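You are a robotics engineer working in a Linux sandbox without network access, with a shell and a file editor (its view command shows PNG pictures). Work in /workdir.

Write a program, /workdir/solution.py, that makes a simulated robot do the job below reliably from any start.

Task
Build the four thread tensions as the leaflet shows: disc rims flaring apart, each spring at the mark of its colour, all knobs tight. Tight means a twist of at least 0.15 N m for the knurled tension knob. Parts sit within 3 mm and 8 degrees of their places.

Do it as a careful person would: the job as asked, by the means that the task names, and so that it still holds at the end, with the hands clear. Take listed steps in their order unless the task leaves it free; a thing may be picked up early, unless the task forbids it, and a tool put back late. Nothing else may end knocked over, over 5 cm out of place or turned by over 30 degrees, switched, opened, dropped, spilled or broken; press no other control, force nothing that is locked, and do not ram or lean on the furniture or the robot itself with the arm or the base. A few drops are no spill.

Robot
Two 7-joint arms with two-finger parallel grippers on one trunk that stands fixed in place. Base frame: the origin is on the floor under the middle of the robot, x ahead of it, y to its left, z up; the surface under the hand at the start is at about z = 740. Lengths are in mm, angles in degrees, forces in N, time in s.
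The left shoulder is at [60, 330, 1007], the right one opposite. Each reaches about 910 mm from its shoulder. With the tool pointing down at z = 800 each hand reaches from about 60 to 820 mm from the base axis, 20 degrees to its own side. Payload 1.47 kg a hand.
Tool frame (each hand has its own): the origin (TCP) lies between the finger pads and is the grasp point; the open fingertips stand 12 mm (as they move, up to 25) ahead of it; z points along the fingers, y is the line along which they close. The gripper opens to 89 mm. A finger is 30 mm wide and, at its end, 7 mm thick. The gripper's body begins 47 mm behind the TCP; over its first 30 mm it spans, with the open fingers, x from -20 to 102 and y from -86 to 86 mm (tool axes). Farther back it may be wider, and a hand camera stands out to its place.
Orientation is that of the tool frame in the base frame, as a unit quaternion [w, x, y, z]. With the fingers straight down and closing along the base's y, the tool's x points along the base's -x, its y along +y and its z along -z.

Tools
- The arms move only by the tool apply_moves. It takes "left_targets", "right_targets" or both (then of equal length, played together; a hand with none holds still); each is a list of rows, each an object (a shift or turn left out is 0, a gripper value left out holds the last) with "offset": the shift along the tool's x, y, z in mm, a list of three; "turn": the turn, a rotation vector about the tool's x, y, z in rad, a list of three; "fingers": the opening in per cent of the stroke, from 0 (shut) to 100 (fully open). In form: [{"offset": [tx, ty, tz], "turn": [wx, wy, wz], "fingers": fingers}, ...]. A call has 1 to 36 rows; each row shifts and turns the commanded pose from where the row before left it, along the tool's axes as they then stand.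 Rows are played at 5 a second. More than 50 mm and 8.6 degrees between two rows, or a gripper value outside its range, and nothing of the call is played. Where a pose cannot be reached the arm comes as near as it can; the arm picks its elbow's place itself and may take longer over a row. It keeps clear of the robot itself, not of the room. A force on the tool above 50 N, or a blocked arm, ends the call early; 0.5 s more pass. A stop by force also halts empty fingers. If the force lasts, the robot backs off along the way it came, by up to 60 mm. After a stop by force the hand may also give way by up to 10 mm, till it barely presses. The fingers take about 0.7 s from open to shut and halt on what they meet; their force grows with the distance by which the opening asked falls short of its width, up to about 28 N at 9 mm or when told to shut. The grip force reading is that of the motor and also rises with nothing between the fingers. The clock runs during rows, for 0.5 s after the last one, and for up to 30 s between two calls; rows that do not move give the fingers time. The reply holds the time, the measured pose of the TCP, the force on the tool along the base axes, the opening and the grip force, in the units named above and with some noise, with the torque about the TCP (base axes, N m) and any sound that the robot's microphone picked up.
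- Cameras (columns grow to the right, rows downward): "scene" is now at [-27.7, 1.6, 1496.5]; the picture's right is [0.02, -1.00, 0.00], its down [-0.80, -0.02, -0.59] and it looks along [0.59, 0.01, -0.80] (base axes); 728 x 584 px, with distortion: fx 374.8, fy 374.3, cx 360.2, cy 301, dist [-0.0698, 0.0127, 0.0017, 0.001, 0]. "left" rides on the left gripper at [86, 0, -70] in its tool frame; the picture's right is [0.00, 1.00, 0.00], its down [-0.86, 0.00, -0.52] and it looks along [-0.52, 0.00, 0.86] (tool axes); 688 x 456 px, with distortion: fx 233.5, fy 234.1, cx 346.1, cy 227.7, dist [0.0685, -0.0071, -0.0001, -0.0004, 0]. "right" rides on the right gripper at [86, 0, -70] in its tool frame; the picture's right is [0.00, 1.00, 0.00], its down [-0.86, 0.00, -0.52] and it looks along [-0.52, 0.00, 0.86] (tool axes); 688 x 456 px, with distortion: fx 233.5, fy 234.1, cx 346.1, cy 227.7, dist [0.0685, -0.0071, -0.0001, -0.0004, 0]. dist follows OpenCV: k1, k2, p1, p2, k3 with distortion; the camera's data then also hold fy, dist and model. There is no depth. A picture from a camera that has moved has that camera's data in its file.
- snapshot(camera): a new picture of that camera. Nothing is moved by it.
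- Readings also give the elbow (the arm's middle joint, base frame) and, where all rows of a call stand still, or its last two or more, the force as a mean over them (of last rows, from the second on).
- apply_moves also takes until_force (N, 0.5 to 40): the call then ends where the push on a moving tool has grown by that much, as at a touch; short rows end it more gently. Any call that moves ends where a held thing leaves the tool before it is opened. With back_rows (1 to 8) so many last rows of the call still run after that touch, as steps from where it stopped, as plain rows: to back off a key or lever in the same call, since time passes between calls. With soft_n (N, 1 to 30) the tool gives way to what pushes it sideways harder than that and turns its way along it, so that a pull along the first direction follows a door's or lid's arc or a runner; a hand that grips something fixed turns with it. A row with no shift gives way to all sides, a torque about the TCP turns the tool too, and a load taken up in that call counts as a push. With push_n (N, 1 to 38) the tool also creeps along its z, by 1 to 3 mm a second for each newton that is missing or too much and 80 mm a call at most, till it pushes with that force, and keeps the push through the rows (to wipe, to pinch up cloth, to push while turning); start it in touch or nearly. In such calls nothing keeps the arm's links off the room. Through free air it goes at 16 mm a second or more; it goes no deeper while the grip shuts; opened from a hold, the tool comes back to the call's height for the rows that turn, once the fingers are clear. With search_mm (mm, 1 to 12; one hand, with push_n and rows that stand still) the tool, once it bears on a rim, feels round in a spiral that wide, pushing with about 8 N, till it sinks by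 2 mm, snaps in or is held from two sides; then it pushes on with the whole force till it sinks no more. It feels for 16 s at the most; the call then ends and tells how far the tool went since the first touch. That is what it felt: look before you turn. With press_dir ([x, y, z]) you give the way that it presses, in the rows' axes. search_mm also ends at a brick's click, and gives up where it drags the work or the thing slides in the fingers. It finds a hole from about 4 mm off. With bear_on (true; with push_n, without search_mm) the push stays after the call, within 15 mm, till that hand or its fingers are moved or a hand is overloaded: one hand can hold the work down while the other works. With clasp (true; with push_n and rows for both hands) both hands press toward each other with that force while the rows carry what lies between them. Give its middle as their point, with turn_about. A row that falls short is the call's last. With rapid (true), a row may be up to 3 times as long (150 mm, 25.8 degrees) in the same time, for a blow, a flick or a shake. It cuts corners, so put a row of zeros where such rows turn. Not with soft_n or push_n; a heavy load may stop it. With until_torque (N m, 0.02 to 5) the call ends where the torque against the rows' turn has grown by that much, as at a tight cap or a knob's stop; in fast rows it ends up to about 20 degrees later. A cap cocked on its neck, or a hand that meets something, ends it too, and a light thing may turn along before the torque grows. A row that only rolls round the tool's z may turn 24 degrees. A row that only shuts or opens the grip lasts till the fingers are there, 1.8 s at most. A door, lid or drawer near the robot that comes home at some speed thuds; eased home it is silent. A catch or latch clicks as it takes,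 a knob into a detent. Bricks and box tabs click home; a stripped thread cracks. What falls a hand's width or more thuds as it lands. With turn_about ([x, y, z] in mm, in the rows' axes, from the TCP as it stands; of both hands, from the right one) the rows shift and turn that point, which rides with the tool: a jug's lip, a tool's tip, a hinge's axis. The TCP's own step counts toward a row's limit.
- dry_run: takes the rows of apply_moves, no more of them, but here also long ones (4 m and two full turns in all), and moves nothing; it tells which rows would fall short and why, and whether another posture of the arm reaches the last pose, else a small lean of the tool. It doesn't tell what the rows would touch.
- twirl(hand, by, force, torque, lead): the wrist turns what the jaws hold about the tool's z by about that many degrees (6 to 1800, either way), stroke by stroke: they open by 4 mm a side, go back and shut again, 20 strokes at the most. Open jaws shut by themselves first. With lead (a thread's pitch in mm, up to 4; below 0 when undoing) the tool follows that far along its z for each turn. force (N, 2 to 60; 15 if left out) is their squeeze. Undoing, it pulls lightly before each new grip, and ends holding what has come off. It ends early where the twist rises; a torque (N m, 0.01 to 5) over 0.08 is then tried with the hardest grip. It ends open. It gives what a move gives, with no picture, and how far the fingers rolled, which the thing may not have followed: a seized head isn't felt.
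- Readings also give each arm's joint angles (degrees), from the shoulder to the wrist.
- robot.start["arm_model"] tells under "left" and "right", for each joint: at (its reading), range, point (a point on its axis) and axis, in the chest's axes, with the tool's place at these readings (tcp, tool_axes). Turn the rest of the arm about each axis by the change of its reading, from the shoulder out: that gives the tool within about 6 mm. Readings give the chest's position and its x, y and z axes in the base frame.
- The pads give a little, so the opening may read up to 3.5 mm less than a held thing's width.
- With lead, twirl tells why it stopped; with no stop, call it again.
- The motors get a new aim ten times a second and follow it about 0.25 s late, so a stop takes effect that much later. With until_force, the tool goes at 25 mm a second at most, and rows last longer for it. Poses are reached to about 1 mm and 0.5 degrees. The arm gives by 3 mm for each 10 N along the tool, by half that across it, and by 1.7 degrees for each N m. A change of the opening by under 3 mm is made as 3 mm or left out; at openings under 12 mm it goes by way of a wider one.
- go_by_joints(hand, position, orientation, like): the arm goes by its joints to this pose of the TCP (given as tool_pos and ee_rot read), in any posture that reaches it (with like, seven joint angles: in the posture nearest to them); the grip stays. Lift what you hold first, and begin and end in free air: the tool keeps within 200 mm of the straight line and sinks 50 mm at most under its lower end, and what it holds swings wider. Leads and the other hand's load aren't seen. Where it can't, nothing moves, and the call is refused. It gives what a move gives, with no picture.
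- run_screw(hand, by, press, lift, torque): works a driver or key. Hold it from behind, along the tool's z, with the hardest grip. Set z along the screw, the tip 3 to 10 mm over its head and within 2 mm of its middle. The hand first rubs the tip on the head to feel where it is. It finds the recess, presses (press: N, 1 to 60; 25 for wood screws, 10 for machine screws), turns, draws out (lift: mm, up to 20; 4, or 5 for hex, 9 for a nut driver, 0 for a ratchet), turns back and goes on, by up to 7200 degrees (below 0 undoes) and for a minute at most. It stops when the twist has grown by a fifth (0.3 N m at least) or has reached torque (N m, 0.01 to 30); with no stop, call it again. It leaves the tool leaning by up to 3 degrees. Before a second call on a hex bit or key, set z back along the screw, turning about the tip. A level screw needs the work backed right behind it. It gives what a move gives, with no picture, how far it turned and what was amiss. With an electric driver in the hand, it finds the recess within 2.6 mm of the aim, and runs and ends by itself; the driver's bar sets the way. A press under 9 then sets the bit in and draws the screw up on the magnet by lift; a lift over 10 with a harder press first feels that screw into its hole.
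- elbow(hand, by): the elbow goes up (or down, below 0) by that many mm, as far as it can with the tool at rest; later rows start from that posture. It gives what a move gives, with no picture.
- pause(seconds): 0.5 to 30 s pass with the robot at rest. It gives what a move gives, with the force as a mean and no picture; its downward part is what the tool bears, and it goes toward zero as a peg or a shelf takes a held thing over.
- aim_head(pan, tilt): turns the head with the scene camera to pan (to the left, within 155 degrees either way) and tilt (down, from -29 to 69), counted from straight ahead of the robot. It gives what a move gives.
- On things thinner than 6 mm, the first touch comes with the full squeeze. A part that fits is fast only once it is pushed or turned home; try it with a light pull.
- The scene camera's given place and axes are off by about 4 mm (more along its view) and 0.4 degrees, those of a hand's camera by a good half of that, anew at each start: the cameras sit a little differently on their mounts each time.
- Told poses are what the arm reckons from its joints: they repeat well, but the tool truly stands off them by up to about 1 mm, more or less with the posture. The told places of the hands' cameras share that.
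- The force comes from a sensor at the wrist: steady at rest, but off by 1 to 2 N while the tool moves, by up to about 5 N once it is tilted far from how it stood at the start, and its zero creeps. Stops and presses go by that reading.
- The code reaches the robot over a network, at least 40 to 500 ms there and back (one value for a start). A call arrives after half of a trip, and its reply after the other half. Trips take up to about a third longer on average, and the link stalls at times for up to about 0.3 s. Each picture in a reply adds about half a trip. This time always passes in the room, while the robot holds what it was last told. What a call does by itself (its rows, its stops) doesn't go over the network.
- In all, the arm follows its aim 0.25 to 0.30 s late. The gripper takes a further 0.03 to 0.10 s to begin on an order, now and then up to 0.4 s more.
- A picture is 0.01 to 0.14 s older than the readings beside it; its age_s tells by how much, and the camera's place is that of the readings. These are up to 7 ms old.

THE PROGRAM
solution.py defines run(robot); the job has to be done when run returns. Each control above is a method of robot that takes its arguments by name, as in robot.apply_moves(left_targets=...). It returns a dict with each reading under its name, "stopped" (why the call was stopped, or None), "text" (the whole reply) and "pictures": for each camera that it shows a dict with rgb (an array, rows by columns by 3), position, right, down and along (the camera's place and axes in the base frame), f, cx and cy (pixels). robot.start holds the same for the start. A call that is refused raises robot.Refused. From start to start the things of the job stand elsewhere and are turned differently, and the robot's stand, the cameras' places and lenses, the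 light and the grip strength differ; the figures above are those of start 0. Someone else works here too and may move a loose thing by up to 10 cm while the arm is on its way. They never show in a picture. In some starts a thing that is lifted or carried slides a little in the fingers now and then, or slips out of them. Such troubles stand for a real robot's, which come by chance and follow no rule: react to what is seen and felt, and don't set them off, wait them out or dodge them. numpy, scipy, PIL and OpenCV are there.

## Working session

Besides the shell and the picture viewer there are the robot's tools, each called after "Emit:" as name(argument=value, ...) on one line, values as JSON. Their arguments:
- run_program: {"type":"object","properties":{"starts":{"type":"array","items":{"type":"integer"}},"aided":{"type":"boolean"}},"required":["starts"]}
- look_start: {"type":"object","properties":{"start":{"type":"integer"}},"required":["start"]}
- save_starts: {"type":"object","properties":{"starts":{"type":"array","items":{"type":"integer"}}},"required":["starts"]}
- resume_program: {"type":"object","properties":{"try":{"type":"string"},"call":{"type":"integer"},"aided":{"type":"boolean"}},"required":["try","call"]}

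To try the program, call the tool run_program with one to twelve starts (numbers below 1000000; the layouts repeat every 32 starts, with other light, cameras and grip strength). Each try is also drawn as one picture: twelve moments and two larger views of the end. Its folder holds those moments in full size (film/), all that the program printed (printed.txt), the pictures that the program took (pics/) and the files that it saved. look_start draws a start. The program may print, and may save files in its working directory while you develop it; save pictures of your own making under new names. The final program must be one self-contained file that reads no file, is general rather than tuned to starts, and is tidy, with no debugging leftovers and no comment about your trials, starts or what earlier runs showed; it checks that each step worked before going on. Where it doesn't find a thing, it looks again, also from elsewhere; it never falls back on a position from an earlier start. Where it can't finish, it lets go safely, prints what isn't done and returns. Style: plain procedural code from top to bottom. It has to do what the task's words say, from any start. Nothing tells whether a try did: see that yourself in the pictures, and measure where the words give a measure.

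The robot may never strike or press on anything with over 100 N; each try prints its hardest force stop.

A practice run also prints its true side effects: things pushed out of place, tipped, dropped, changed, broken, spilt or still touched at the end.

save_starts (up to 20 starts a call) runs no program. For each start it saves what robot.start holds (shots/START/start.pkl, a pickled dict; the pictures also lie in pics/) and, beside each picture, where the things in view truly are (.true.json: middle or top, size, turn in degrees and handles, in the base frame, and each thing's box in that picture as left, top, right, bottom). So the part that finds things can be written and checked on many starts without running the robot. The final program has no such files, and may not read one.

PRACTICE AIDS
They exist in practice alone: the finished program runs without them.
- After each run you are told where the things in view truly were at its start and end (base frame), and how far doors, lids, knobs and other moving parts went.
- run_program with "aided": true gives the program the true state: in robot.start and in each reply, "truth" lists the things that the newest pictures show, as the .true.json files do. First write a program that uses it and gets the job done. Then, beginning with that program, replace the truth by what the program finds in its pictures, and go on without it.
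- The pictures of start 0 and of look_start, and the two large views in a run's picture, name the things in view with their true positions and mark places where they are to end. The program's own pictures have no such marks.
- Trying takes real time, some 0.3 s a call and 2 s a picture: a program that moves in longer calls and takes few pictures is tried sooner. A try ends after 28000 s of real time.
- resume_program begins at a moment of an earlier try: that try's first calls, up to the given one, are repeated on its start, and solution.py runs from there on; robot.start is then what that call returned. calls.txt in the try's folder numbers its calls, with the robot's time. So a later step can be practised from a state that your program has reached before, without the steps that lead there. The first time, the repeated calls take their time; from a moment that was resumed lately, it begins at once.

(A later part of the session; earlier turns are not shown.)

View /workdir/v/m1.png

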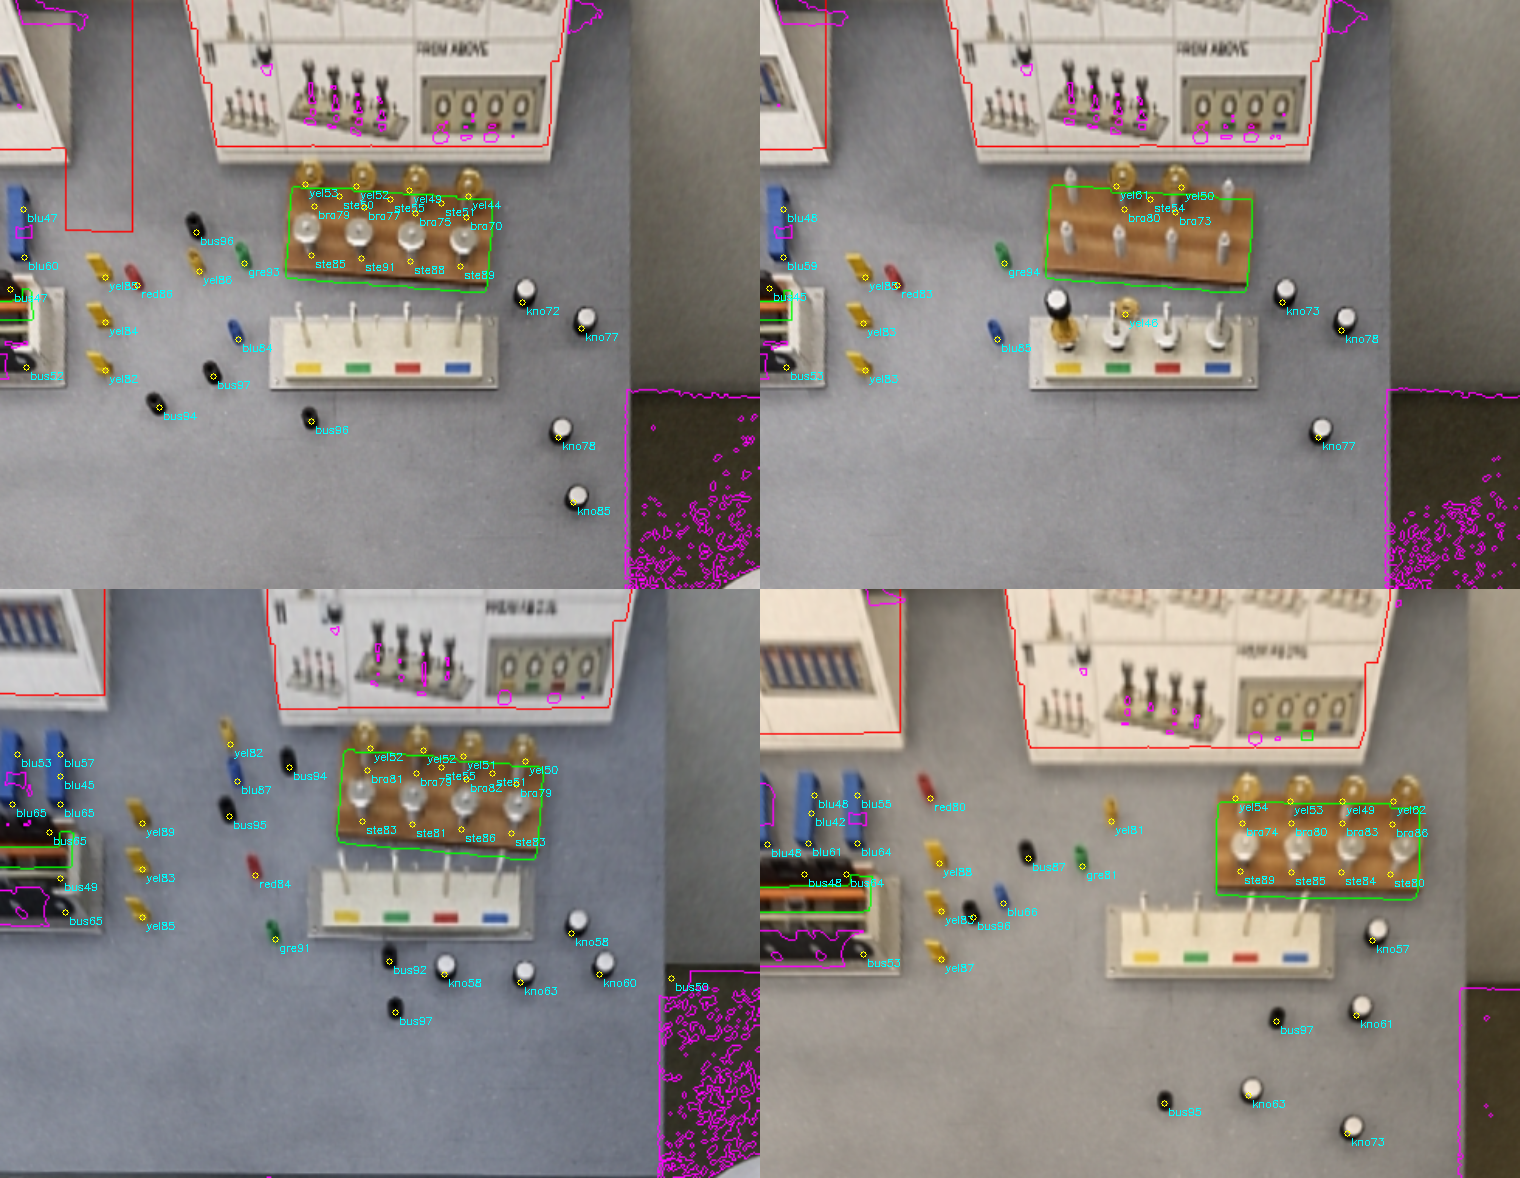

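```bash
cd /workdir && wc -l src/*.py && cat src/1_head.py src/2_pics.py
```

```text
   77 src/1_head.py
  347 src/2_pics.py
   72 src/3_grip.py
  140 src/4_move.py
  121 src/5_survey.py
  339 src/6_work.py
   82 src/9_dev.py
 1178 total
"""Builds the four thread tensions: bush, steel disc, brass disc, spring and knob on each stud.

Lengths are in mm and places in the base frame. A part's place is the middle of its underside.
"""
import itertools

import cv2
import numpy as np
from scipy import ndimage
from scipy.optimize import least_squares, minimize
from scipy.spatial.transform import Rotation

# The bench and the kit.
TABLE = 740.0
PANEL_TOP = TABLE + 18
STUD_TOP = PANEL_TOP + 60
RACK_SEAT = TABLE + 36
STUD_PITCH = 62.0
STUD_BEHIND_MARK = 30.0
MARK_SIZE = (12.0, 32.0)
THREAD_LEAD = 1.25
TIGHT = 0.22
LAYERS = ('bush', 'steel', 'brass', 'spring', 'knob')
HUES = {'yellow': 44.0, 'green': 130.0, 'red': 2.0, 'blue': 223.0}
SIZE = {'bush': (20.0, 16.0), 'steel': (34.0, 4.0), 'brass': (34.0, 4.0),
        'spring': (15.0, 24.0), 'knob': (27.4, 20.0)}
DISCS = ('steel', 'brass')
BORE_RADIUS = 5.1
BENCH = (230.0, 980.0, -500.0, 520.0)
ROOM = (100.0, 1120.0, -660.0, 680.0)
CELL = 2.0

# The robot.
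HANDS = ('left', 'right')
SIDE = {'left': 1.0, 'right': -1.0}
STROKE = 88.8
WRIST_REACH = 628.0
TRAVEL = TABLE + 150
FRONT = 660.0
SQUEEZE = 9.0
UP = np.array([0.0, 0.0, 1.0])

state = {}


class Trouble(Exception):
    """Something that keeps the job from being finished."""


def layer_of(kind):
    """Springs go by their colours, all other parts by the name of their layer."""
    return 'spring' if kind in HUES else kind


def level(angle):
    """The level unit vector at this heading in degrees."""
    return np.array([np.cos(np.radians(angle)), np.sin(np.radians(angle)), 0.0])


def heading(vector):
    return np.degrees(np.arctan2(vector[1], vector[0]))


def unit(vectors):
    return vectors / np.maximum(np.linalg.norm(vectors, axis=-1, keepdims=True), 1e-9)


def apart(a, b):
    """The distance of two places as seen from above."""
    return np.linalg.norm((np.asarray(a) - b)[..., :2], axis=-1)


def turned(degrees):
    """The matrix of a rotation vector given in degrees."""
    return Rotation.from_rotvec(np.radians(degrees)).as_matrix()


# ---------------------------------------------------------------- pictures

def remounted(pic, mount):
    """The picture with its camera shifted and turned in the camera's own axes."""
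    return dict(pic, eye=pic['told_eye'] + mount[:3] @ pic['told_axes'],
                axes=turned(mount[3:]) @ pic['told_axes'])


def project(pic, points):
    """The pixels (column, row) at which these points show."""
    seen = (points - pic['eye']) @ pic['axes'].T
    depth = np.maximum(seen[..., 2], 1.0)
    x, y = np.clip(seen[..., 0] / depth, -2, 2), np.clip(seen[..., 1] / depth, -2, 2)
    k1, k2, p1, p2, k3 = pic['dist']
    r2 = x * x + y * y
    gain = 1 + r2 * (k1 + r2 * (k2 + r2 * k3))
    return np.stack([pic['cx'] + pic['f'] * (x * gain + 2 * p1 * x * y + p2 * (r2 + 2 * x * x)),
                     pic['cy'] + pic['fy'] * (y * gain + 2 * p2 * x * y + p1 * (r2 + 2 * y * y))], -1)


def sample(image, pixels):
    """The image's values at these pixels, zero outside it."""
    if image.ndim == 3:
        return np.stack([sample(image[..., k], pixels) for k in range(image.shape[2])], -1)
    return ndimage.map_coordinates(image, [pixels[..., 1], pixels[..., 0]], order=1)


def pixel_size(pic, point):
    return np.linalg.norm(point - pic['eye']) / pic['f']


def grid(region, z, step):
    """Points on a level grid over the region (x from, x to, y from, y to)."""
    x, y = np.meshgrid(np.arange(region[0], region[1], step),
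                       np.arange(region[2], region[3], step), indexing='ij')
    return np.stack([x, y, np.full_like(x, z)], -1)


def around(place, reach):
    return place[0] - reach, place[0] + reach + 0.01, place[1] - reach, place[1] + reach + 0.01


def prepared(raw, mount, fingers=None):
    """A picture ready for measuring: colours scaled by the bench's grey, the fingers masked out.

    fingers is the TCP's place, the tool's axes and the opening, for a hand's camera.
    """
    u, _, v = np.linalg.svd(np.array([raw['right'], raw['down'], raw['along']], float))
    pic = {key: raw[key] for key in ('f', 'fy', 'cx', 'cy', 'dist')}
    pic = remounted(dict(pic, told_eye=np.array(raw['position'], float), told_axes=u @ v), mount)
    rgb = np.asarray(raw['rgb'], np.float32)
    free = np.ones(rgb.shape[:2], np.uint8)
    if fingers:
        pic['tcp'], axes, gap = fingers
        for low, high in finger_boxes(gap):
            corners = np.array(list(itertools.product(*zip(low - 1.5, high + 1.5))))
            hull = cv2.convexHull(project(pic, pic['tcp'] + corners @ axes.T).astype(np.int32))
            cv2.fillConvexPoly(free, hull, 0)
    pic['free'] = free.astype(np.float32)
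    pixels = project(pic, grid((300, 780, -250, 380), TABLE, 8))
    bench = sample(rgb, pixels)[sample(pic['free'], pixels) > 0.99]
    bench = bench[(np.ptp(bench, axis=1) < 0.25 * bench.max(1)) & (bench.max(1) > 50)]
    if len(bench) > 20:
        bench = bench[bench.sum(1) <= np.percentile(bench.sum(1), 75)]
    pic['rgb'] = rgb / (np.median(bench, 0) if len(bench) else np.float32(140))
    pic['hue'], pic['sat'], pic['value'] = cv2.split(cv2.cvtColor(pic['rgb'], cv2.COLOR_RGB2HSV))
    pic['likeness'] = {}
    return pic


def ramp(values, zero, one):
    return np.clip((values - zero) / (one - zero), 0, 1)


def likeness(pic, kind):
    """For each pixel, from 0 to 1, how much it looks like that kind of surface."""
    if kind not in pic['likeness']:
        sat, value = pic['sat'], pic['value']
        if kind == 'bush':
            like = ramp(value, 0.7, 0.4) * ramp(sat * value, 0.2, 0.12)
        elif kind == 'knob':
            like = ramp(value, 0.45, 1.2) * ramp(sat, 0.45, 0.3)
        elif kind == 'steel':
            like = ramp(sat, 0.4, 0.25) * ramp(value, 0.3, 0.5)
        else:
            hue, width = {'brass': (47, 17), 'yellow': (47, 17), 'wood': (24, 13)}.get(kind) or (HUES[kind], 24)
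            off = np.abs((pic['hue'] - hue + 180) % 360 - 180)
            width = {'red': 15, 'green': 35}.get(kind, width)
            pale, full = (0.13, 0.35) if kind == 'green' else (0.2, 0.5)
            like = ramp(off, width, width - 5) * ramp(sat, pale, full) * ramp(sat * value, 0.04, 0.1)
        pic['likeness'][kind] = like * pic['free']
    return pic['likeness'][kind]


def pixel_normals(pic, points, normals, tangents):
    """Unit vectors in the picture that stand square on an edge and point outward."""
    pixels = project(pic, points)
    along = unit(project(pic, points + 0.1 * tangents) - pixels)
    across = along[..., ::-1] * [1, -1]
    outward = np.sum(across * (project(pic, points + 0.1 * normals) - pixels), -1, keepdims=True)
    return across * np.where(outward < 0, -1, 1)


def edges_along(pic, lines):
    """Reads rows of pixels that run from inside a thing out over a plain background.

    Gives for each row where the outermost edge lies (from -1 to 1), whether it is a clear one,
    and the colours inside and outside.
    """
    profile = sample(pic['rgb'], lines)
    inside, outside = profile[:, :3].mean(1), profile[:, -3:].mean(1)
    change = np.linalg.norm(profile - outside[:, None], axis=2)
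    half, steps = change.max(1) / 2, lines.shape[1] - 1
    last = np.minimum(steps - np.argmax(change[:, ::-1] >= half[:, None], axis=1), steps - 1)
    before, after = np.take_along_axis(change, np.stack([last, last + 1], 1), 1).T
    offset = 2 * (last + (before - half) / np.maximum(before - after, 1e-6)) / steps - 1
    clear = (sample(pic['free'], lines).min(1) > 0.99) & (np.abs(offset) < 0.7) & (half > 0.07)
    return offset, clear & (change[:, -1] < 0.3 * half), inside, outside


# ---------------------------------------------------------------- the panel

def on_panel(panel, points):
    """Points given from the middle of the row of marks (behind, left, up), in the base frame."""
    return panel[:3] + np.asarray(points, float) @ turned([0, 0, panel[3]]).T


def mark_place(index):
    return np.array([0.0, (1.5 - index) * STUD_PITCH, 0.0])


def stud_top(panel, index):
    return on_panel(panel, mark_place(index) + [STUD_BEHIND_MARK, 0, STUD_TOP - PANEL_TOP])


def find_marks(pic, region):
    """The row of four colour marks: the panel (x, y, z, turn) and its colours from the left."""
    step = 1.5
    points = grid(region, PANEL_TOP, step)
    pixels = project(pic, points)
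    patches = []
    for colour in HUES:
        mask = (sample(likeness(pic, colour), pixels) > 0.5).astype(np.uint8)
        count, labels, stats, _ = cv2.connectedComponentsWithStats(mask)
        patches.append([(points[labels == k].mean(0), colour) for k in range(1, count)
                        if 150 < stats[k, cv2.CC_STAT_AREA] * step ** 2 < 750])
    best, found = 6.0, None
    for row in itertools.product(*patches):
        row = sorted(row, key=lambda patch: -patch[0][1])
        places = np.array([place for place, _ in row])
        panel = np.append(places.mean(0), heading(places[0] - places[3]) - 90)
        misfit = apart(places, on_panel(panel, [mark_place(k) for k in range(4)])).max()
        if misfit < best:
            best, found = misfit, (panel, [colour for _, colour in row])
    return found


def mark_edges(pic, panel, colours):
    """Where the marks' edges show: points on the panel, their pixels and the edges' normals."""
    points, normals, names = [], [], []
    for index, colour in enumerate(colours):
        for axis, sign in itertools.product((0, 1), (-1, 1)):
            half, other = MARK_SIZE[axis] / 2, MARK_SIZE[1 - axis] / 2
            for along in np.arange(3 - other, other - 2.9, 1.5):
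                points.append(mark_place(index) + sign * half * np.eye(3)[axis] + along * np.eye(3)[1 - axis])
                normals.append(sign * np.eye(3)[axis])
                names.append(colour)
    points, normals, names = np.array(points), np.array(normals), np.array(names)
    steps = np.linspace(-3, 3, 31)
    pixels = project(pic, on_panel(panel, points[:, None] + normals[:, None] * steps[:, None]))
    offset, good, inside, outside = edges_along(pic, pixels)
    good &= (outside.min(1) > 0.8) & (np.ptp(outside, axis=1) < 0.33 * outside.max(1))
    good &= np.linalg.norm(inside - outside, axis=1) > 0.4
    for colour in colours:
        good &= (names != colour) | (sample(likeness(pic, colour), pixels[:, 2]) > 0.4)
    points, normals, offset = points[good], normals[good], 3 * offset[good]
    outward = normals @ turned([0, 0, panel[3]]).T
    seen = on_panel(panel, points + normals * offset[:, None])
    return points, project(pic, seen), pixel_normals(pic, seen, outward, np.cross(UP, outward))


def edge_misses(pic, panel, edges):
    points, pixels, normals = edges
    return np.sum((project(pic, on_panel(panel, points)) - pixels) * normals, -1)


def fit_mount(pairs, panel, colours):
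    """The error in a hand camera's mount and the panel's place, from near and far views of the marks.

    The arm's own error depends on its posture, so each pair of views may see the panel a little shifted.
    """
    views = [(pic, number) for number, pair in enumerate(pairs) for pic in pair]
    start = np.r_[np.zeros(6), panel, np.zeros(3 * len(pairs))]
    spread = np.r_[2, 2, 3, 0.2, 0.2, 0.2, 30, 30, 0.7, 5, np.full(3 * len(pairs), 0.5)]
    marks = [mark_place(k) for k in range(4)]
    rows = [(pic, find_marks(pic, around(panel, 170))) for pic, _ in views]
    rows = [(pic, project(pic, on_panel(row[0], marks))) for pic, row in rows if row and row[1] == colours]
    if len(rows) < 3:
        return None

    def scenes(x):
        return [(remounted(pic, x[:6]), x[6:10] + np.append(x[10:].reshape(-1, 3)[k], 0)) for pic, k in views]

    def rough(x):
        misses = [project(remounted(pic, x[:6]), on_panel(x[6:10], marks)) - pixels for pic, pixels in rows]
        return np.r_[np.ravel(misses), (x - start) / spread]

    def fine(x):
        misses = [edge_misses(*scene, found) for scene, found in zip(scenes(x), edges)]
        return np.r_[np.concatenate(misses), (x - start) / spread / 2]

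    x = least_squares(rough, start, loss='soft_l1').x
    for _ in range(3):
        edges = [mark_edges(*scene, colours) for scene in scenes(x)]
        x = least_squares(fine, x, loss='soft_l1', f_scale=0.7).x
    misses = fine(x)[:-len(x)]
    return (x[:6], x[6:10]) if len(misses) > 300 and np.median(np.abs(misses)) < 0.5 else None


def refit_panel(pic, panel, colours):
    """The panel as this picture shows it, which takes out the arm's own error in this posture."""
    spread = np.array([2.0, 2.0, 1.5, 0.4])
    x = panel
    for _ in range(3):
        edges = mark_edges(pic, x, colours)
        if len(edges[0]) < 30:
            return None
        x = least_squares(lambda x: np.r_[edge_misses(pic, x, edges), (x - panel) / spread],
                          x, loss='soft_l1', f_scale=0.5).x
    return x


# ---------------------------------------------------------------- loose parts

def outline(kind, place, eye, axis=UP):
    """A part's outline as seen from the eye: points from its place, normals and tangents."""
    toward = eye - place
    toward = toward - axis * (toward @ axis)
    first = unit(toward + 1e-6)
    second = np.cross(axis, first)
    angles = np.radians(np.arange(-177.5, 180, 5))
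    radius = 10.5 if kind == 'knob' else SIZE[layer_of(kind)][0] / 2
    low, high = {'bush': (0.3, 15.7), 'steel': (0.0, 1.3), 'brass': (2.7, 4.0), 'spring': (0.8, 23.2),
                 'knob': (20.0, 20.0)}[layer_of(kind)]
    flank = np.arccos(min(1.0, radius / max(np.linalg.norm(toward), 1e-6)))
    count = int(0.35 * (high - low) * flank * np.linalg.norm(toward) / np.linalg.norm(eye - place))
    between = np.linspace(low, high, count + 2)[1:-1]
    heights = np.r_[np.where(np.abs(angles) < flank, low, high), between, between]
    upright = np.arange(len(heights)) >= len(angles)
    angles = np.r_[angles, np.full(count, flank), np.full(count, -flank)]
    normals = np.cos(angles)[:, None] * first + np.sin(angles)[:, None] * second
    tangents = np.where(upright[:, None], axis, np.cross(axis, normals))
    return radius * normals + heights[:, None] * axis, normals, tangents


def contrast(pic, kind, places, axis=UP):
    """For each place, how much more the inside of the part's outline looks like it than the outside."""
    middle = places.reshape(-1, 3).mean(0)
    points, normals, _ = outline(kind, middle, pic['eye'], axis)
    points, normals = points[::2], normals[::2]
    size = pixel_size(pic, middle)
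    inward, outward = max(1.2, 1.1 * size), max(1.5, 1.3 * size)
    if kind == 'knob':
        inward, outward = max(1.5, size), 1.8
    like = likeness(pic, kind)
    inside = sample(like, project(pic, places[..., None, :] + points - inward * normals))
    outside = sample(like, project(pic, places[..., None, :] + points + outward * normals))
    return (inside - outside).mean(-1)


def best_place(pic, kind, near, reach):
    """The best place for such a part within reach of a guess, and its contrast there."""
    for reach, step in ((reach, 1.5), (1.5, 0.5)):
        places = grid(around(near, reach), near[2], step).reshape(-1, 3)
        scores = contrast(pic, kind, places)
        near = places[np.argmax(scores)]
    return near, scores.max()


def sightings(pic, kind, region):
    """Places in the region where a part of this kind seems to stand, each with its contrast."""
    width, height = SIZE[layer_of(kind)]
    foot = RACK_SEAT if kind in DISCS else TABLE
    step = 2.0
    points = grid(region, foot + (height if kind == 'knob' else height / 2), step)
    pixels = project(pic, points)
    like = sample(likeness(pic, kind), pixels)
    if kind == 'knob':
        dark = ndimage.gaussian_filter(sample(likeness(pic, 'bush'), pixels), 10 / step)
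        like = ramp(like, 0.6, 1) * ramp(dark, 0.05, 0.15)
    if kind == 'steel':
        like = like * ramp(ndimage.gaussian_filter(sample(likeness(pic, 'wood'), pixels), 16 / step), 0.1, 0.25)
    blob = ndimage.gaussian_filter(like, 0.25 * width / step) - ndimage.gaussian_filter(like, 0.8 * width / step)
    peaks = (blob == ndimage.maximum_filter(blob, int(width / step))) & (blob > 0.15)
    found = []
    for point in points[peaks]:
        place, score = best_place(pic, kind, np.r_[point[:2], foot], 7.5)
        if score > 0.33:
            found.append((place, score))
    found.sort(key=lambda sighting: -sighting[1])
    return [(place, score) for k, (place, score) in enumerate(found)
            if all(apart(place, other) > width for other, _ in found[:k])]


def with_bore(kind, place, eye, axis):
    """The outline and, for a disc in the air, the edges of its bore as well."""
    points, normals, tangents = outline(kind, place, eye, axis)
    if kind not in DISCS:
        return points, normals, tangents
    radial, round_about = normals[::2], tangents[::2]
    far = radial @ (eye - place) < 0
    return (np.r_[points, BORE_RADIUS * radial + SIZE[kind][1] * axis, BORE_RADIUS * radial[far]],
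            np.r_[normals, -radial, -radial[far]], np.r_[tangents, round_about, round_about[far]])


def edginess(pic, kind, places, axis=UP, shape=outline):
    """For each place, from 0 to 1, how strong an edge the picture has along the part's outline."""
    middle = places.reshape(-1, 3).mean(0)
    points, normals, tangents = shape(kind, middle, pic['eye'], axis)
    across = 0.8 * pixel_normals(pic, middle + points, normals, tangents)
    pixels = project(pic, places[..., None, :] + points)
    step = np.linalg.norm(sample(pic['rgb'], pixels + across) - sample(pic['rgb'], pixels - across), axis=-1)
    free = sample(pic['free'], pixels)
    return np.sum(step / (step + 0.4) * free, -1) / np.maximum(free.sum(-1), 20)


def fit_outline(pics, kind, place, axis, shifts, pivots=(), shape=outline):
    """Moves a part along the shifts and turns it about the pivots until its outline lies on edges.

    Gives its place, its axis and the strength of those edges.
    """
    half = SIZE[layer_of(kind)][1] / 2
    shifts, pivots = np.reshape(shifts, (-1, 3)), np.reshape(pivots, (-1, 3))

    def posed(x):
        along = turned(6 * x[len(shifts):] @ pivots) @ axis
        return place + x[:len(shifts)] @ shifts + half * (axis - along), along

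    def weakness(x):
        return 0.002 * x @ x - np.mean([edginess(pic, kind, *posed(x), shape) for pic in pics])

    count = len(shifts) + len(pivots)
    first = np.vstack([np.zeros(count), 0.6 * np.eye(count)]) - 0.15
    found = minimize(weakness, first[0], method='Nelder-Mead',
                     options={'initial_simplex': first, 'xatol': 0.03, 'fatol': 1e-3})
    return (*posed(found.x), -found.fun)
```

```bash
cd /workdir && cat src/3_grip.py src/4_move.py
```

```text
# ---------------------------------------------------------------- the gripper and its room

def fingertip(gap):
    """How far the fingertips stand ahead of the TCP at this opening."""
    return np.interp(gap, [0, 13, 22, 34, 45, 65, STROKE], [24.5, 25.2, 25.1, 24.7, 23.5, 20, 12.4])


def finger_boxes(gap):
    """Both fingers as boxes (low corner, high corner) in the tool frame."""
    tip, half = fingertip(gap), gap / 2
    boxes = []
    for wide, thick, front, back in ((15, 7.5, 0, 18), (15, 13, 18, 40), (17, 19, 40, 52), (20, 36, 52, 64)):
        boxes.append(([-wide, half, tip - back], [wide, half + thick, tip - front]))
        boxes.append(([-wide, -half - thick, tip - back], [wide, -half, tip - front]))
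    boxes.append(([-20, -half - 52, -75], [20, half + 52, min(tip - 62, -42)]))
    return np.array(boxes, float)



def gripper_points(gap):
    """Points all over the fingers, the gripper's body, its camera and the wrist, in the tool frame."""
    body = [([0, -27, -100], [102, 27, -47]), ([-40, -62, -160], [40, 62, -70]), ([-50, -50, -280], [50, 50, -160])]
    points = []
    for low, high in [*finger_boxes(gap), *np.array(body, float)]:
        counts = np.ceil((high - low) / np.interp(high[2], [-70, -15], [14, 4])).astype(int) + 1
        block = np.stack(np.meshgrid(*map(np.linspace, low, high, counts)), -1).reshape(-1, 3)
        points.append(block[np.any((block == low) | (block == high), axis=1)])
    return np.concatenate(points)


def cells(points):
    """The cells of the room's map in which these points lie."""
    rows = np.clip(np.rint((points[..., 0] - ROOM[0]) / CELL), 0, (ROOM[1] - ROOM[0]) / CELL - 1)
    columns = np.clip(np.rint((points[..., 1] - ROOM[2]) / CELL), 0, (ROOM[3] - ROOM[2]) / CELL - 1)
    return rows.astype(int), columns.astype(int)


def widened(heights, margin):
    size = 2 * int(round(margin / CELL)) + 1
    return cv2.dilate(heights, cv2.getStructuringElement(cv2.MORPH_ELLIPSE, (size, size)))


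def seat_height(layers):
    """The height of a stack of so many layers."""
    return PANEL_TOP + sum(SIZE[layer][1] for layer in LAYERS[:layers])


def skyline(but_part=None, but_stud=None):
    """A map of how high things stand on the bench, without one part or one stud."""
    posts = [(place, 8, RACK_SEAT + 7) for place in state['pins']]
    for part in state['parts']:
        width, height = SIZE[layer_of(part['kind'])]
        if part is not but_part:
            posts.append((part['place'], width / 2, part['place'][2] + height))
    for index, built in enumerate(state['built']):
        stud = stud_top(state['panel']['scene'], index)
        guide = on_panel(state['panel']['scene'], mark_place(index) + [STUD_BEHIND_MARK + 22, -24, 0])
        posts.append((guide, 5, PANEL_TOP + 19))
        posts += [(stud, SIZE[LAYERS[k]][0] / 2, seat_height(k + 1)) for k in range(built)]
        if index != but_stud:
            posts.append((stud, 4, STUD_TOP))
    heights = np.full_like(state['ground'], TABLE)
    for place, radius, top in sorted(posts, key=lambda post: post[2]):
        row, column = cells(place)
        cv2.circle(heights, (int(column), int(row)), int(np.ceil(radius / CELL)), float(top), -1)
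    return np.maximum(heights, state['ground'])


def clearance(heights, points):
    """How far the lowest of these points stays above the things under it."""
    return np.min(points[..., 2] - heights[cells(points)], -1)


# ---------------------------------------------------------------- moving

def command(name, **arguments):
    state['reply'] = getattr(state['robot'], name)(**arguments)
    return state['reply']


def reading(hand, name):
    return state['reply'][f'{hand}_{name}']


def tool_pose(hand):
    w, x, y, z = reading(hand, 'ee_rot')
    return np.array(reading(hand, 'tool_pos'), float), Rotation.from_quat([x, y, z, w]).as_matrix()


def look(camera):
    raw = state['robot'].snapshot(camera=camera)['pictures'][camera]
    fingers = (*tool_pose(camera), reading(camera, 'finger_gap')) if camera in HANDS else None
    return prepared(raw, state['mount'][camera], fingers)


def shoulder(hand):
    return np.array([60.0, 330.0 * SIDE[hand], 1007.0])


def outward(hand, position):
    return heading(position - shoulder(hand))


def stretch(hand, position, axes):
    """How far from the shoulder the wrist has to be for this pose of the tool."""
    back = position - 247 * axes[:, 2] - shoulder(hand)
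    along = back @ axes[:, 2]
    return np.hypot(along, np.linalg.norm(back - along * axes[:, 2]) - 76)


def axes_of(angles):
    """The tool's axes from its lean (a level rotation vector) and the heading of its camera side."""
    return turned([angles[0], angles[1], 0]) @ turned([0, 0, angles[2]]) @ np.diag([1.0, -1, -1])


def angles_of(axes, near):
    """The reverse of axes_of, with the heading as near as can be to a given one."""
    lean = unit(np.cross(-UP, axes[:, 2])) * np.degrees(np.arccos(np.clip(-axes[2, 2], -1, 1)))
    return np.array([lean[0], lean[1], near + (heading(turned(-lean) @ axes[:, 0]) - near + 180) % 360 - 180])


def tool_axes(yaw, tilt, roll=0.0):
    """The fingers tilted from straight down toward the heading yaw; without roll the camera is on that side."""
    return axes_of([*(tilt * level(yaw - 90))[:2], yaw + roll])


def glide(hand, *poses, step=45.0, gap=None, settle=2, **guard):
    """Moves the tool in straight lines through poses (position, axes). Tells whether it got there."""
    position, axes = tool_pose(hand)
    angles = angles_of(axes, outward(hand, position) + SIDE[hand] * reading(hand, 'joint angles')[6])
    rows = []
    for goal, goal_axes in poses:
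        goal_angles = angles_of(goal_axes, outward(hand, goal))
        count = int(max(np.linalg.norm(goal - position) / step, np.linalg.norm(goal_angles - angles) / 7.5)) + 1
        for point, angles in zip(np.linspace(position, goal, count + 1)[1:],
                                 np.linspace(angles, goal_angles, count + 1)[1:]):
            rows.append({'offset': (axes.T @ (point - position)).tolist(),
                         'turn': Rotation.from_matrix(axes.T @ axes_of(angles)).as_rotvec().tolist()})
            position, axes = point, axes_of(angles)
    rows += [{'offset': [0, 0, 0]} for _ in range(settle)]
    if gap is not None:
        rows[0]['fingers'] = 100 * gap / STROKE
    for first in range(0, len(rows), 36):
        if command('apply_moves', **{f'{hand}_targets': rows[first:first + 36]}, **guard)['stopped']:
            return False
    return True


def set_fingers(hand, gap):
    command('apply_moves', **{f'{hand}_targets': [{'fingers': 100 * gap / STROKE}]})
    return reading(hand, 'finger_gap')


def rise(hand, height=TRAVEL, step=25.0):
    position, axes = tool_pose(hand)
    if position[2] < height - 1:
        glide(hand, (np.r_[position[:2], height], axes), step=step)


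def unwind(hand, position, axes):
    """Takes the arm by its joints to this pose, with its elbow up and its wrist straight."""
    x, y, z, w = Rotation.from_matrix(axes).as_quat()
    like = [-SIDE[hand] * outward(hand, position), 0, 0, 120, 0, 60, 0]
    command('go_by_joints', hand=hand, position=position.tolist(), orientation=[w, x, y, z], like=like)


def is_wound(hand):
    return np.abs(reading(hand, 'joint angles'))[[0, 2, 4]].max() > 110


def cross_over(hand, goal, goal_axes, gap):
    """Crosses the bench at travelling height, keeping in front of the leaflets. Tells whether it arrived."""
    rise(hand)
    position, axes = tool_pose(hand)
    poses = []
    if apart(position, goal) > 40 or np.trace(axes.T @ goal_axes) < 2.9:
        poses = [(np.r_[FRONT, place[1:]], facing) for place, facing in ((position, axes), (goal, goal_axes))
                 if place[0] > FRONT + 15]
    if not glide(hand, *poses, (goal, goal_axes), gap=gap):
        raise Trouble(f'the {hand} arm was stopped on its way')
    if apart(tool_pose(hand)[0], goal) > 3:
        glide(hand, (goal + 4 * UP, goal_axes), (goal, goal_axes))
    position, axes = tool_pose(hand)
    return np.linalg.norm(position - goal) < 6 and np.trace(axes.T @ goal_axes) > 2.998


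def travel(hand, goal, goal_axes, gap=None):
    """Takes the tool up, over and down to a pose, with the other hand out of the way."""
    for other in state['working'] - {hand}:
        park(other)
    state['working'] = {hand}
    above = np.r_[goal[:2], max(goal[2], TRAVEL)]
    if not cross_over(hand, above, goal_axes, gap):
        position, axes = tool_pose(hand)
        clear = np.array([430.0, 100.0 * SIDE[hand], 1000.0])
        glide(hand, (np.r_[min(position[0], FRONT), position[1], 950], axes), (clear, axes))
        unwind(hand, clear, tool_axes(outward(hand, clear), 0))
        if not cross_over(hand, above, goal_axes, gap):
            raise Trouble(f'the {hand} arm cannot reach its aim')
    return goal[2] >= TRAVEL or glide(hand, (goal, goal_axes), step=20, until_force=8)


def parking_pose(hand):
    return np.array([400.0, 480.0 * SIDE[hand], 990.0]), tool_axes(0, 0)


def park(hand):
    if not cross_over(hand, *parking_pose(hand), None) or is_wound(hand):
        rise(hand, 960)
        unwind(hand, *parking_pose(hand))
    state['working'] -= {hand}
```

```bash
cd /workdir && cat src/5_survey.py
```

```text
# ---------------------------------------------------------------- looking round

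def panel_area(points, margin=0.0):
    """Which of the points lie over the panel's base plate."""
    panel = state['panel']['scene']
    local = (points - panel[:3]) @ turned([0, 0, panel[3]])
    return (np.abs(local[..., 0] - 25) < 48 + margin) & (np.abs(local[..., 1]) < 150 + margin)


def behind_stack(pic, kind, place):
    """Whether a stack on the panel stands between the camera and a part at this place."""
    middle = place + UP * SIZE[layer_of(kind)][1] / 2
    for index, built in enumerate(state['built']):
        heights = np.linspace(PANEL_TOP, seat_height(built), 12)[:, None]
        sight = middle + (pic['eye'] - middle) * (heights - middle[2]) / (pic['eye'][2] - middle[2])
        if built and apart(sight, stud_top(state['panel']['scene'], index)).min() < 22:
            return True
    return False


def map_ground(pic):
    """Maps the leaflets as slopes, and the panel and the rack as slabs."""
    points = grid(ROOM, TABLE, CELL)
    pixels = project(pic, points)
    ground = np.full(points.shape[:2], TABLE, np.float32)
    ground[panel_area(points)] = TABLE + 6
    ground[panel_area(points, -12)] = PANEL_TOP
    wood = (sample(likeness(pic, 'wood'), project(pic, points + 10 * UP)) > 0.4).astype(np.uint8)
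    wood = cv2.morphologyEx(wood, cv2.MORPH_OPEN, np.ones((5, 5), np.uint8))
    wood = cv2.morphologyEx(wood, cv2.MORPH_CLOSE, np.ones((25, 25), np.uint8)) > 0
    ground[wood & ~panel_area(points)] = TABLE + 11
    paper = (sample(pic['value'], pixels) > 1.17) & (sample(pic['sat'], pixels) < 0.3)
    paper &= (points[..., 0] > state['panel']['scene'][0] + 170) & (ground == TABLE)
    paper = cv2.morphologyEx(paper.astype(np.uint8), cv2.MORPH_OPEN, np.ones((2, 22), np.uint8))
    behind = np.cumsum(np.maximum.accumulate(paper, axis=0), axis=0) * CELL
    state['ground'] = np.maximum(ground, TABLE + np.minimum(behind * np.tan(np.radians(60)), 270)).astype(np.float32)
    state['wood'] = wood


def map_clutter(pic):
    """Maps whatever else shows on the bench, as being about as high as a hand is wide."""
    points = grid(ROOM, TABLE + 15, CELL)
    pixels = project(pic, points)
    odd = (sample(likeness(pic, 'bush'), pixels) > 0.6) | (sample(pic['sat'], pixels) > 0.35)
    odd &= ~panel_area(points, 10) & (widened(state['wood'].astype(np.uint8), 24) == 0)
    for part in state['parts']:
        odd &= apart(points, part['place']) > SIZE[layer_of(part['kind'])][0] / 2 + 16
    odd = cv2.morphologyEx(odd.astype(np.uint8), cv2.MORPH_OPEN, np.ones((2, 2), np.uint8))
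    state['clutter'] = (TABLE + 45.0 * odd).astype(np.float32)


def loose_parts(pic, region):
    """The loose parts that the picture shows in this region, each as kind, place and score."""
    found = []
    for kind in ('knob', 'steel', 'brass', *HUES, 'bush'):
        for place, score in sightings(pic, kind, region):
            on_rack = widened(state['wood'].astype(np.uint8), 0)[cells(place)]
            if kind in DISCS:
                likely = on_rack and score > 0.5
            else:
                likely = state['ground'][cells(place)] == TABLE and score > 0.42
            likely = likely and not panel_area(place) and not behind_stack(pic, kind, place)
            if likely and all(apart(place, part['place']) > 22 for part in found):
                found.append({'kind': kind, 'place': place, 'score': score})
    return found


def find_panel():
    """Finds the panel with the head's camera, which turns to other views if need be."""
    for pan, tilt in ((0, 52), (-12, 45), (12, 58), (0, 40)):
        command('aim_head', pan=pan, tilt=tilt)
        found = find_marks(look('scene'), BENCH)
        if found:
            state['panel'] = {'scene': found[0]}
            state['colours'] = found[1]
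            return
    raise Trouble('the panel with its colour marks is not to be seen')


def calibrate(hand):
    """Views the marks from several sides to learn how the hand's camera sits and where the panel is."""
    middle = state['panel']['scene'][:3]
    pairs = []
    for rolls in ((-125, -40, 40, 125), (85, 0, -85)):
        for roll in rolls:
            for tilt in range(10, 50, 5):
                axes = tool_axes(outward(hand, middle), tilt, roll)
                near = middle - axes @ [55, 0, 135]
                near[2] = max(near[2], TRAVEL)
                far = near - axes @ [0, 0, 140]
                if max(stretch(hand, near, axes), stretch(hand, far, axes)) < WRIST_REACH - 10:
                    pairs.append([])
                    for position in (near, far) if len(pairs) % 2 else (far, near):
                        travel(hand, position, axes, gap=STROKE)
                        pairs[-1].append(look(hand))
                    break
        found = fit_mount(pairs, state['panel']['scene'], state['colours'])
        if found:
            state['mount'][hand], state['panel'][hand] = found
            return
    raise Trouble(f'the {hand} camera does not show the colour marks well enough')


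def survey():
    """With the hands out of the way, notes from the head's camera what stands where."""
    for hand in list(state['working']):
        park(hand)
    pic = look('scene')
    panel = np.mean([state['panel'][hand] for hand in HANDS], 0)
    seen = find_marks(pic, around(panel, 170))
    if seen:
        state['mount']['scene'][:3] += pic['told_axes'] @ (panel - seen[0])[:3]
        pic = remounted(pic, state['mount']['scene'])
    state['panel']['scene'] = panel
    map_ground(pic)
    hidden = [part for part in state['parts'] if behind_stack(pic, part['kind'], part['place'])]
    state['parts'] = loose_parts(pic, BENCH) + hidden
    state['pins'] += [part['place'] for part in state['parts'] if part['kind'] in DISCS]
    map_clutter(pic)
```

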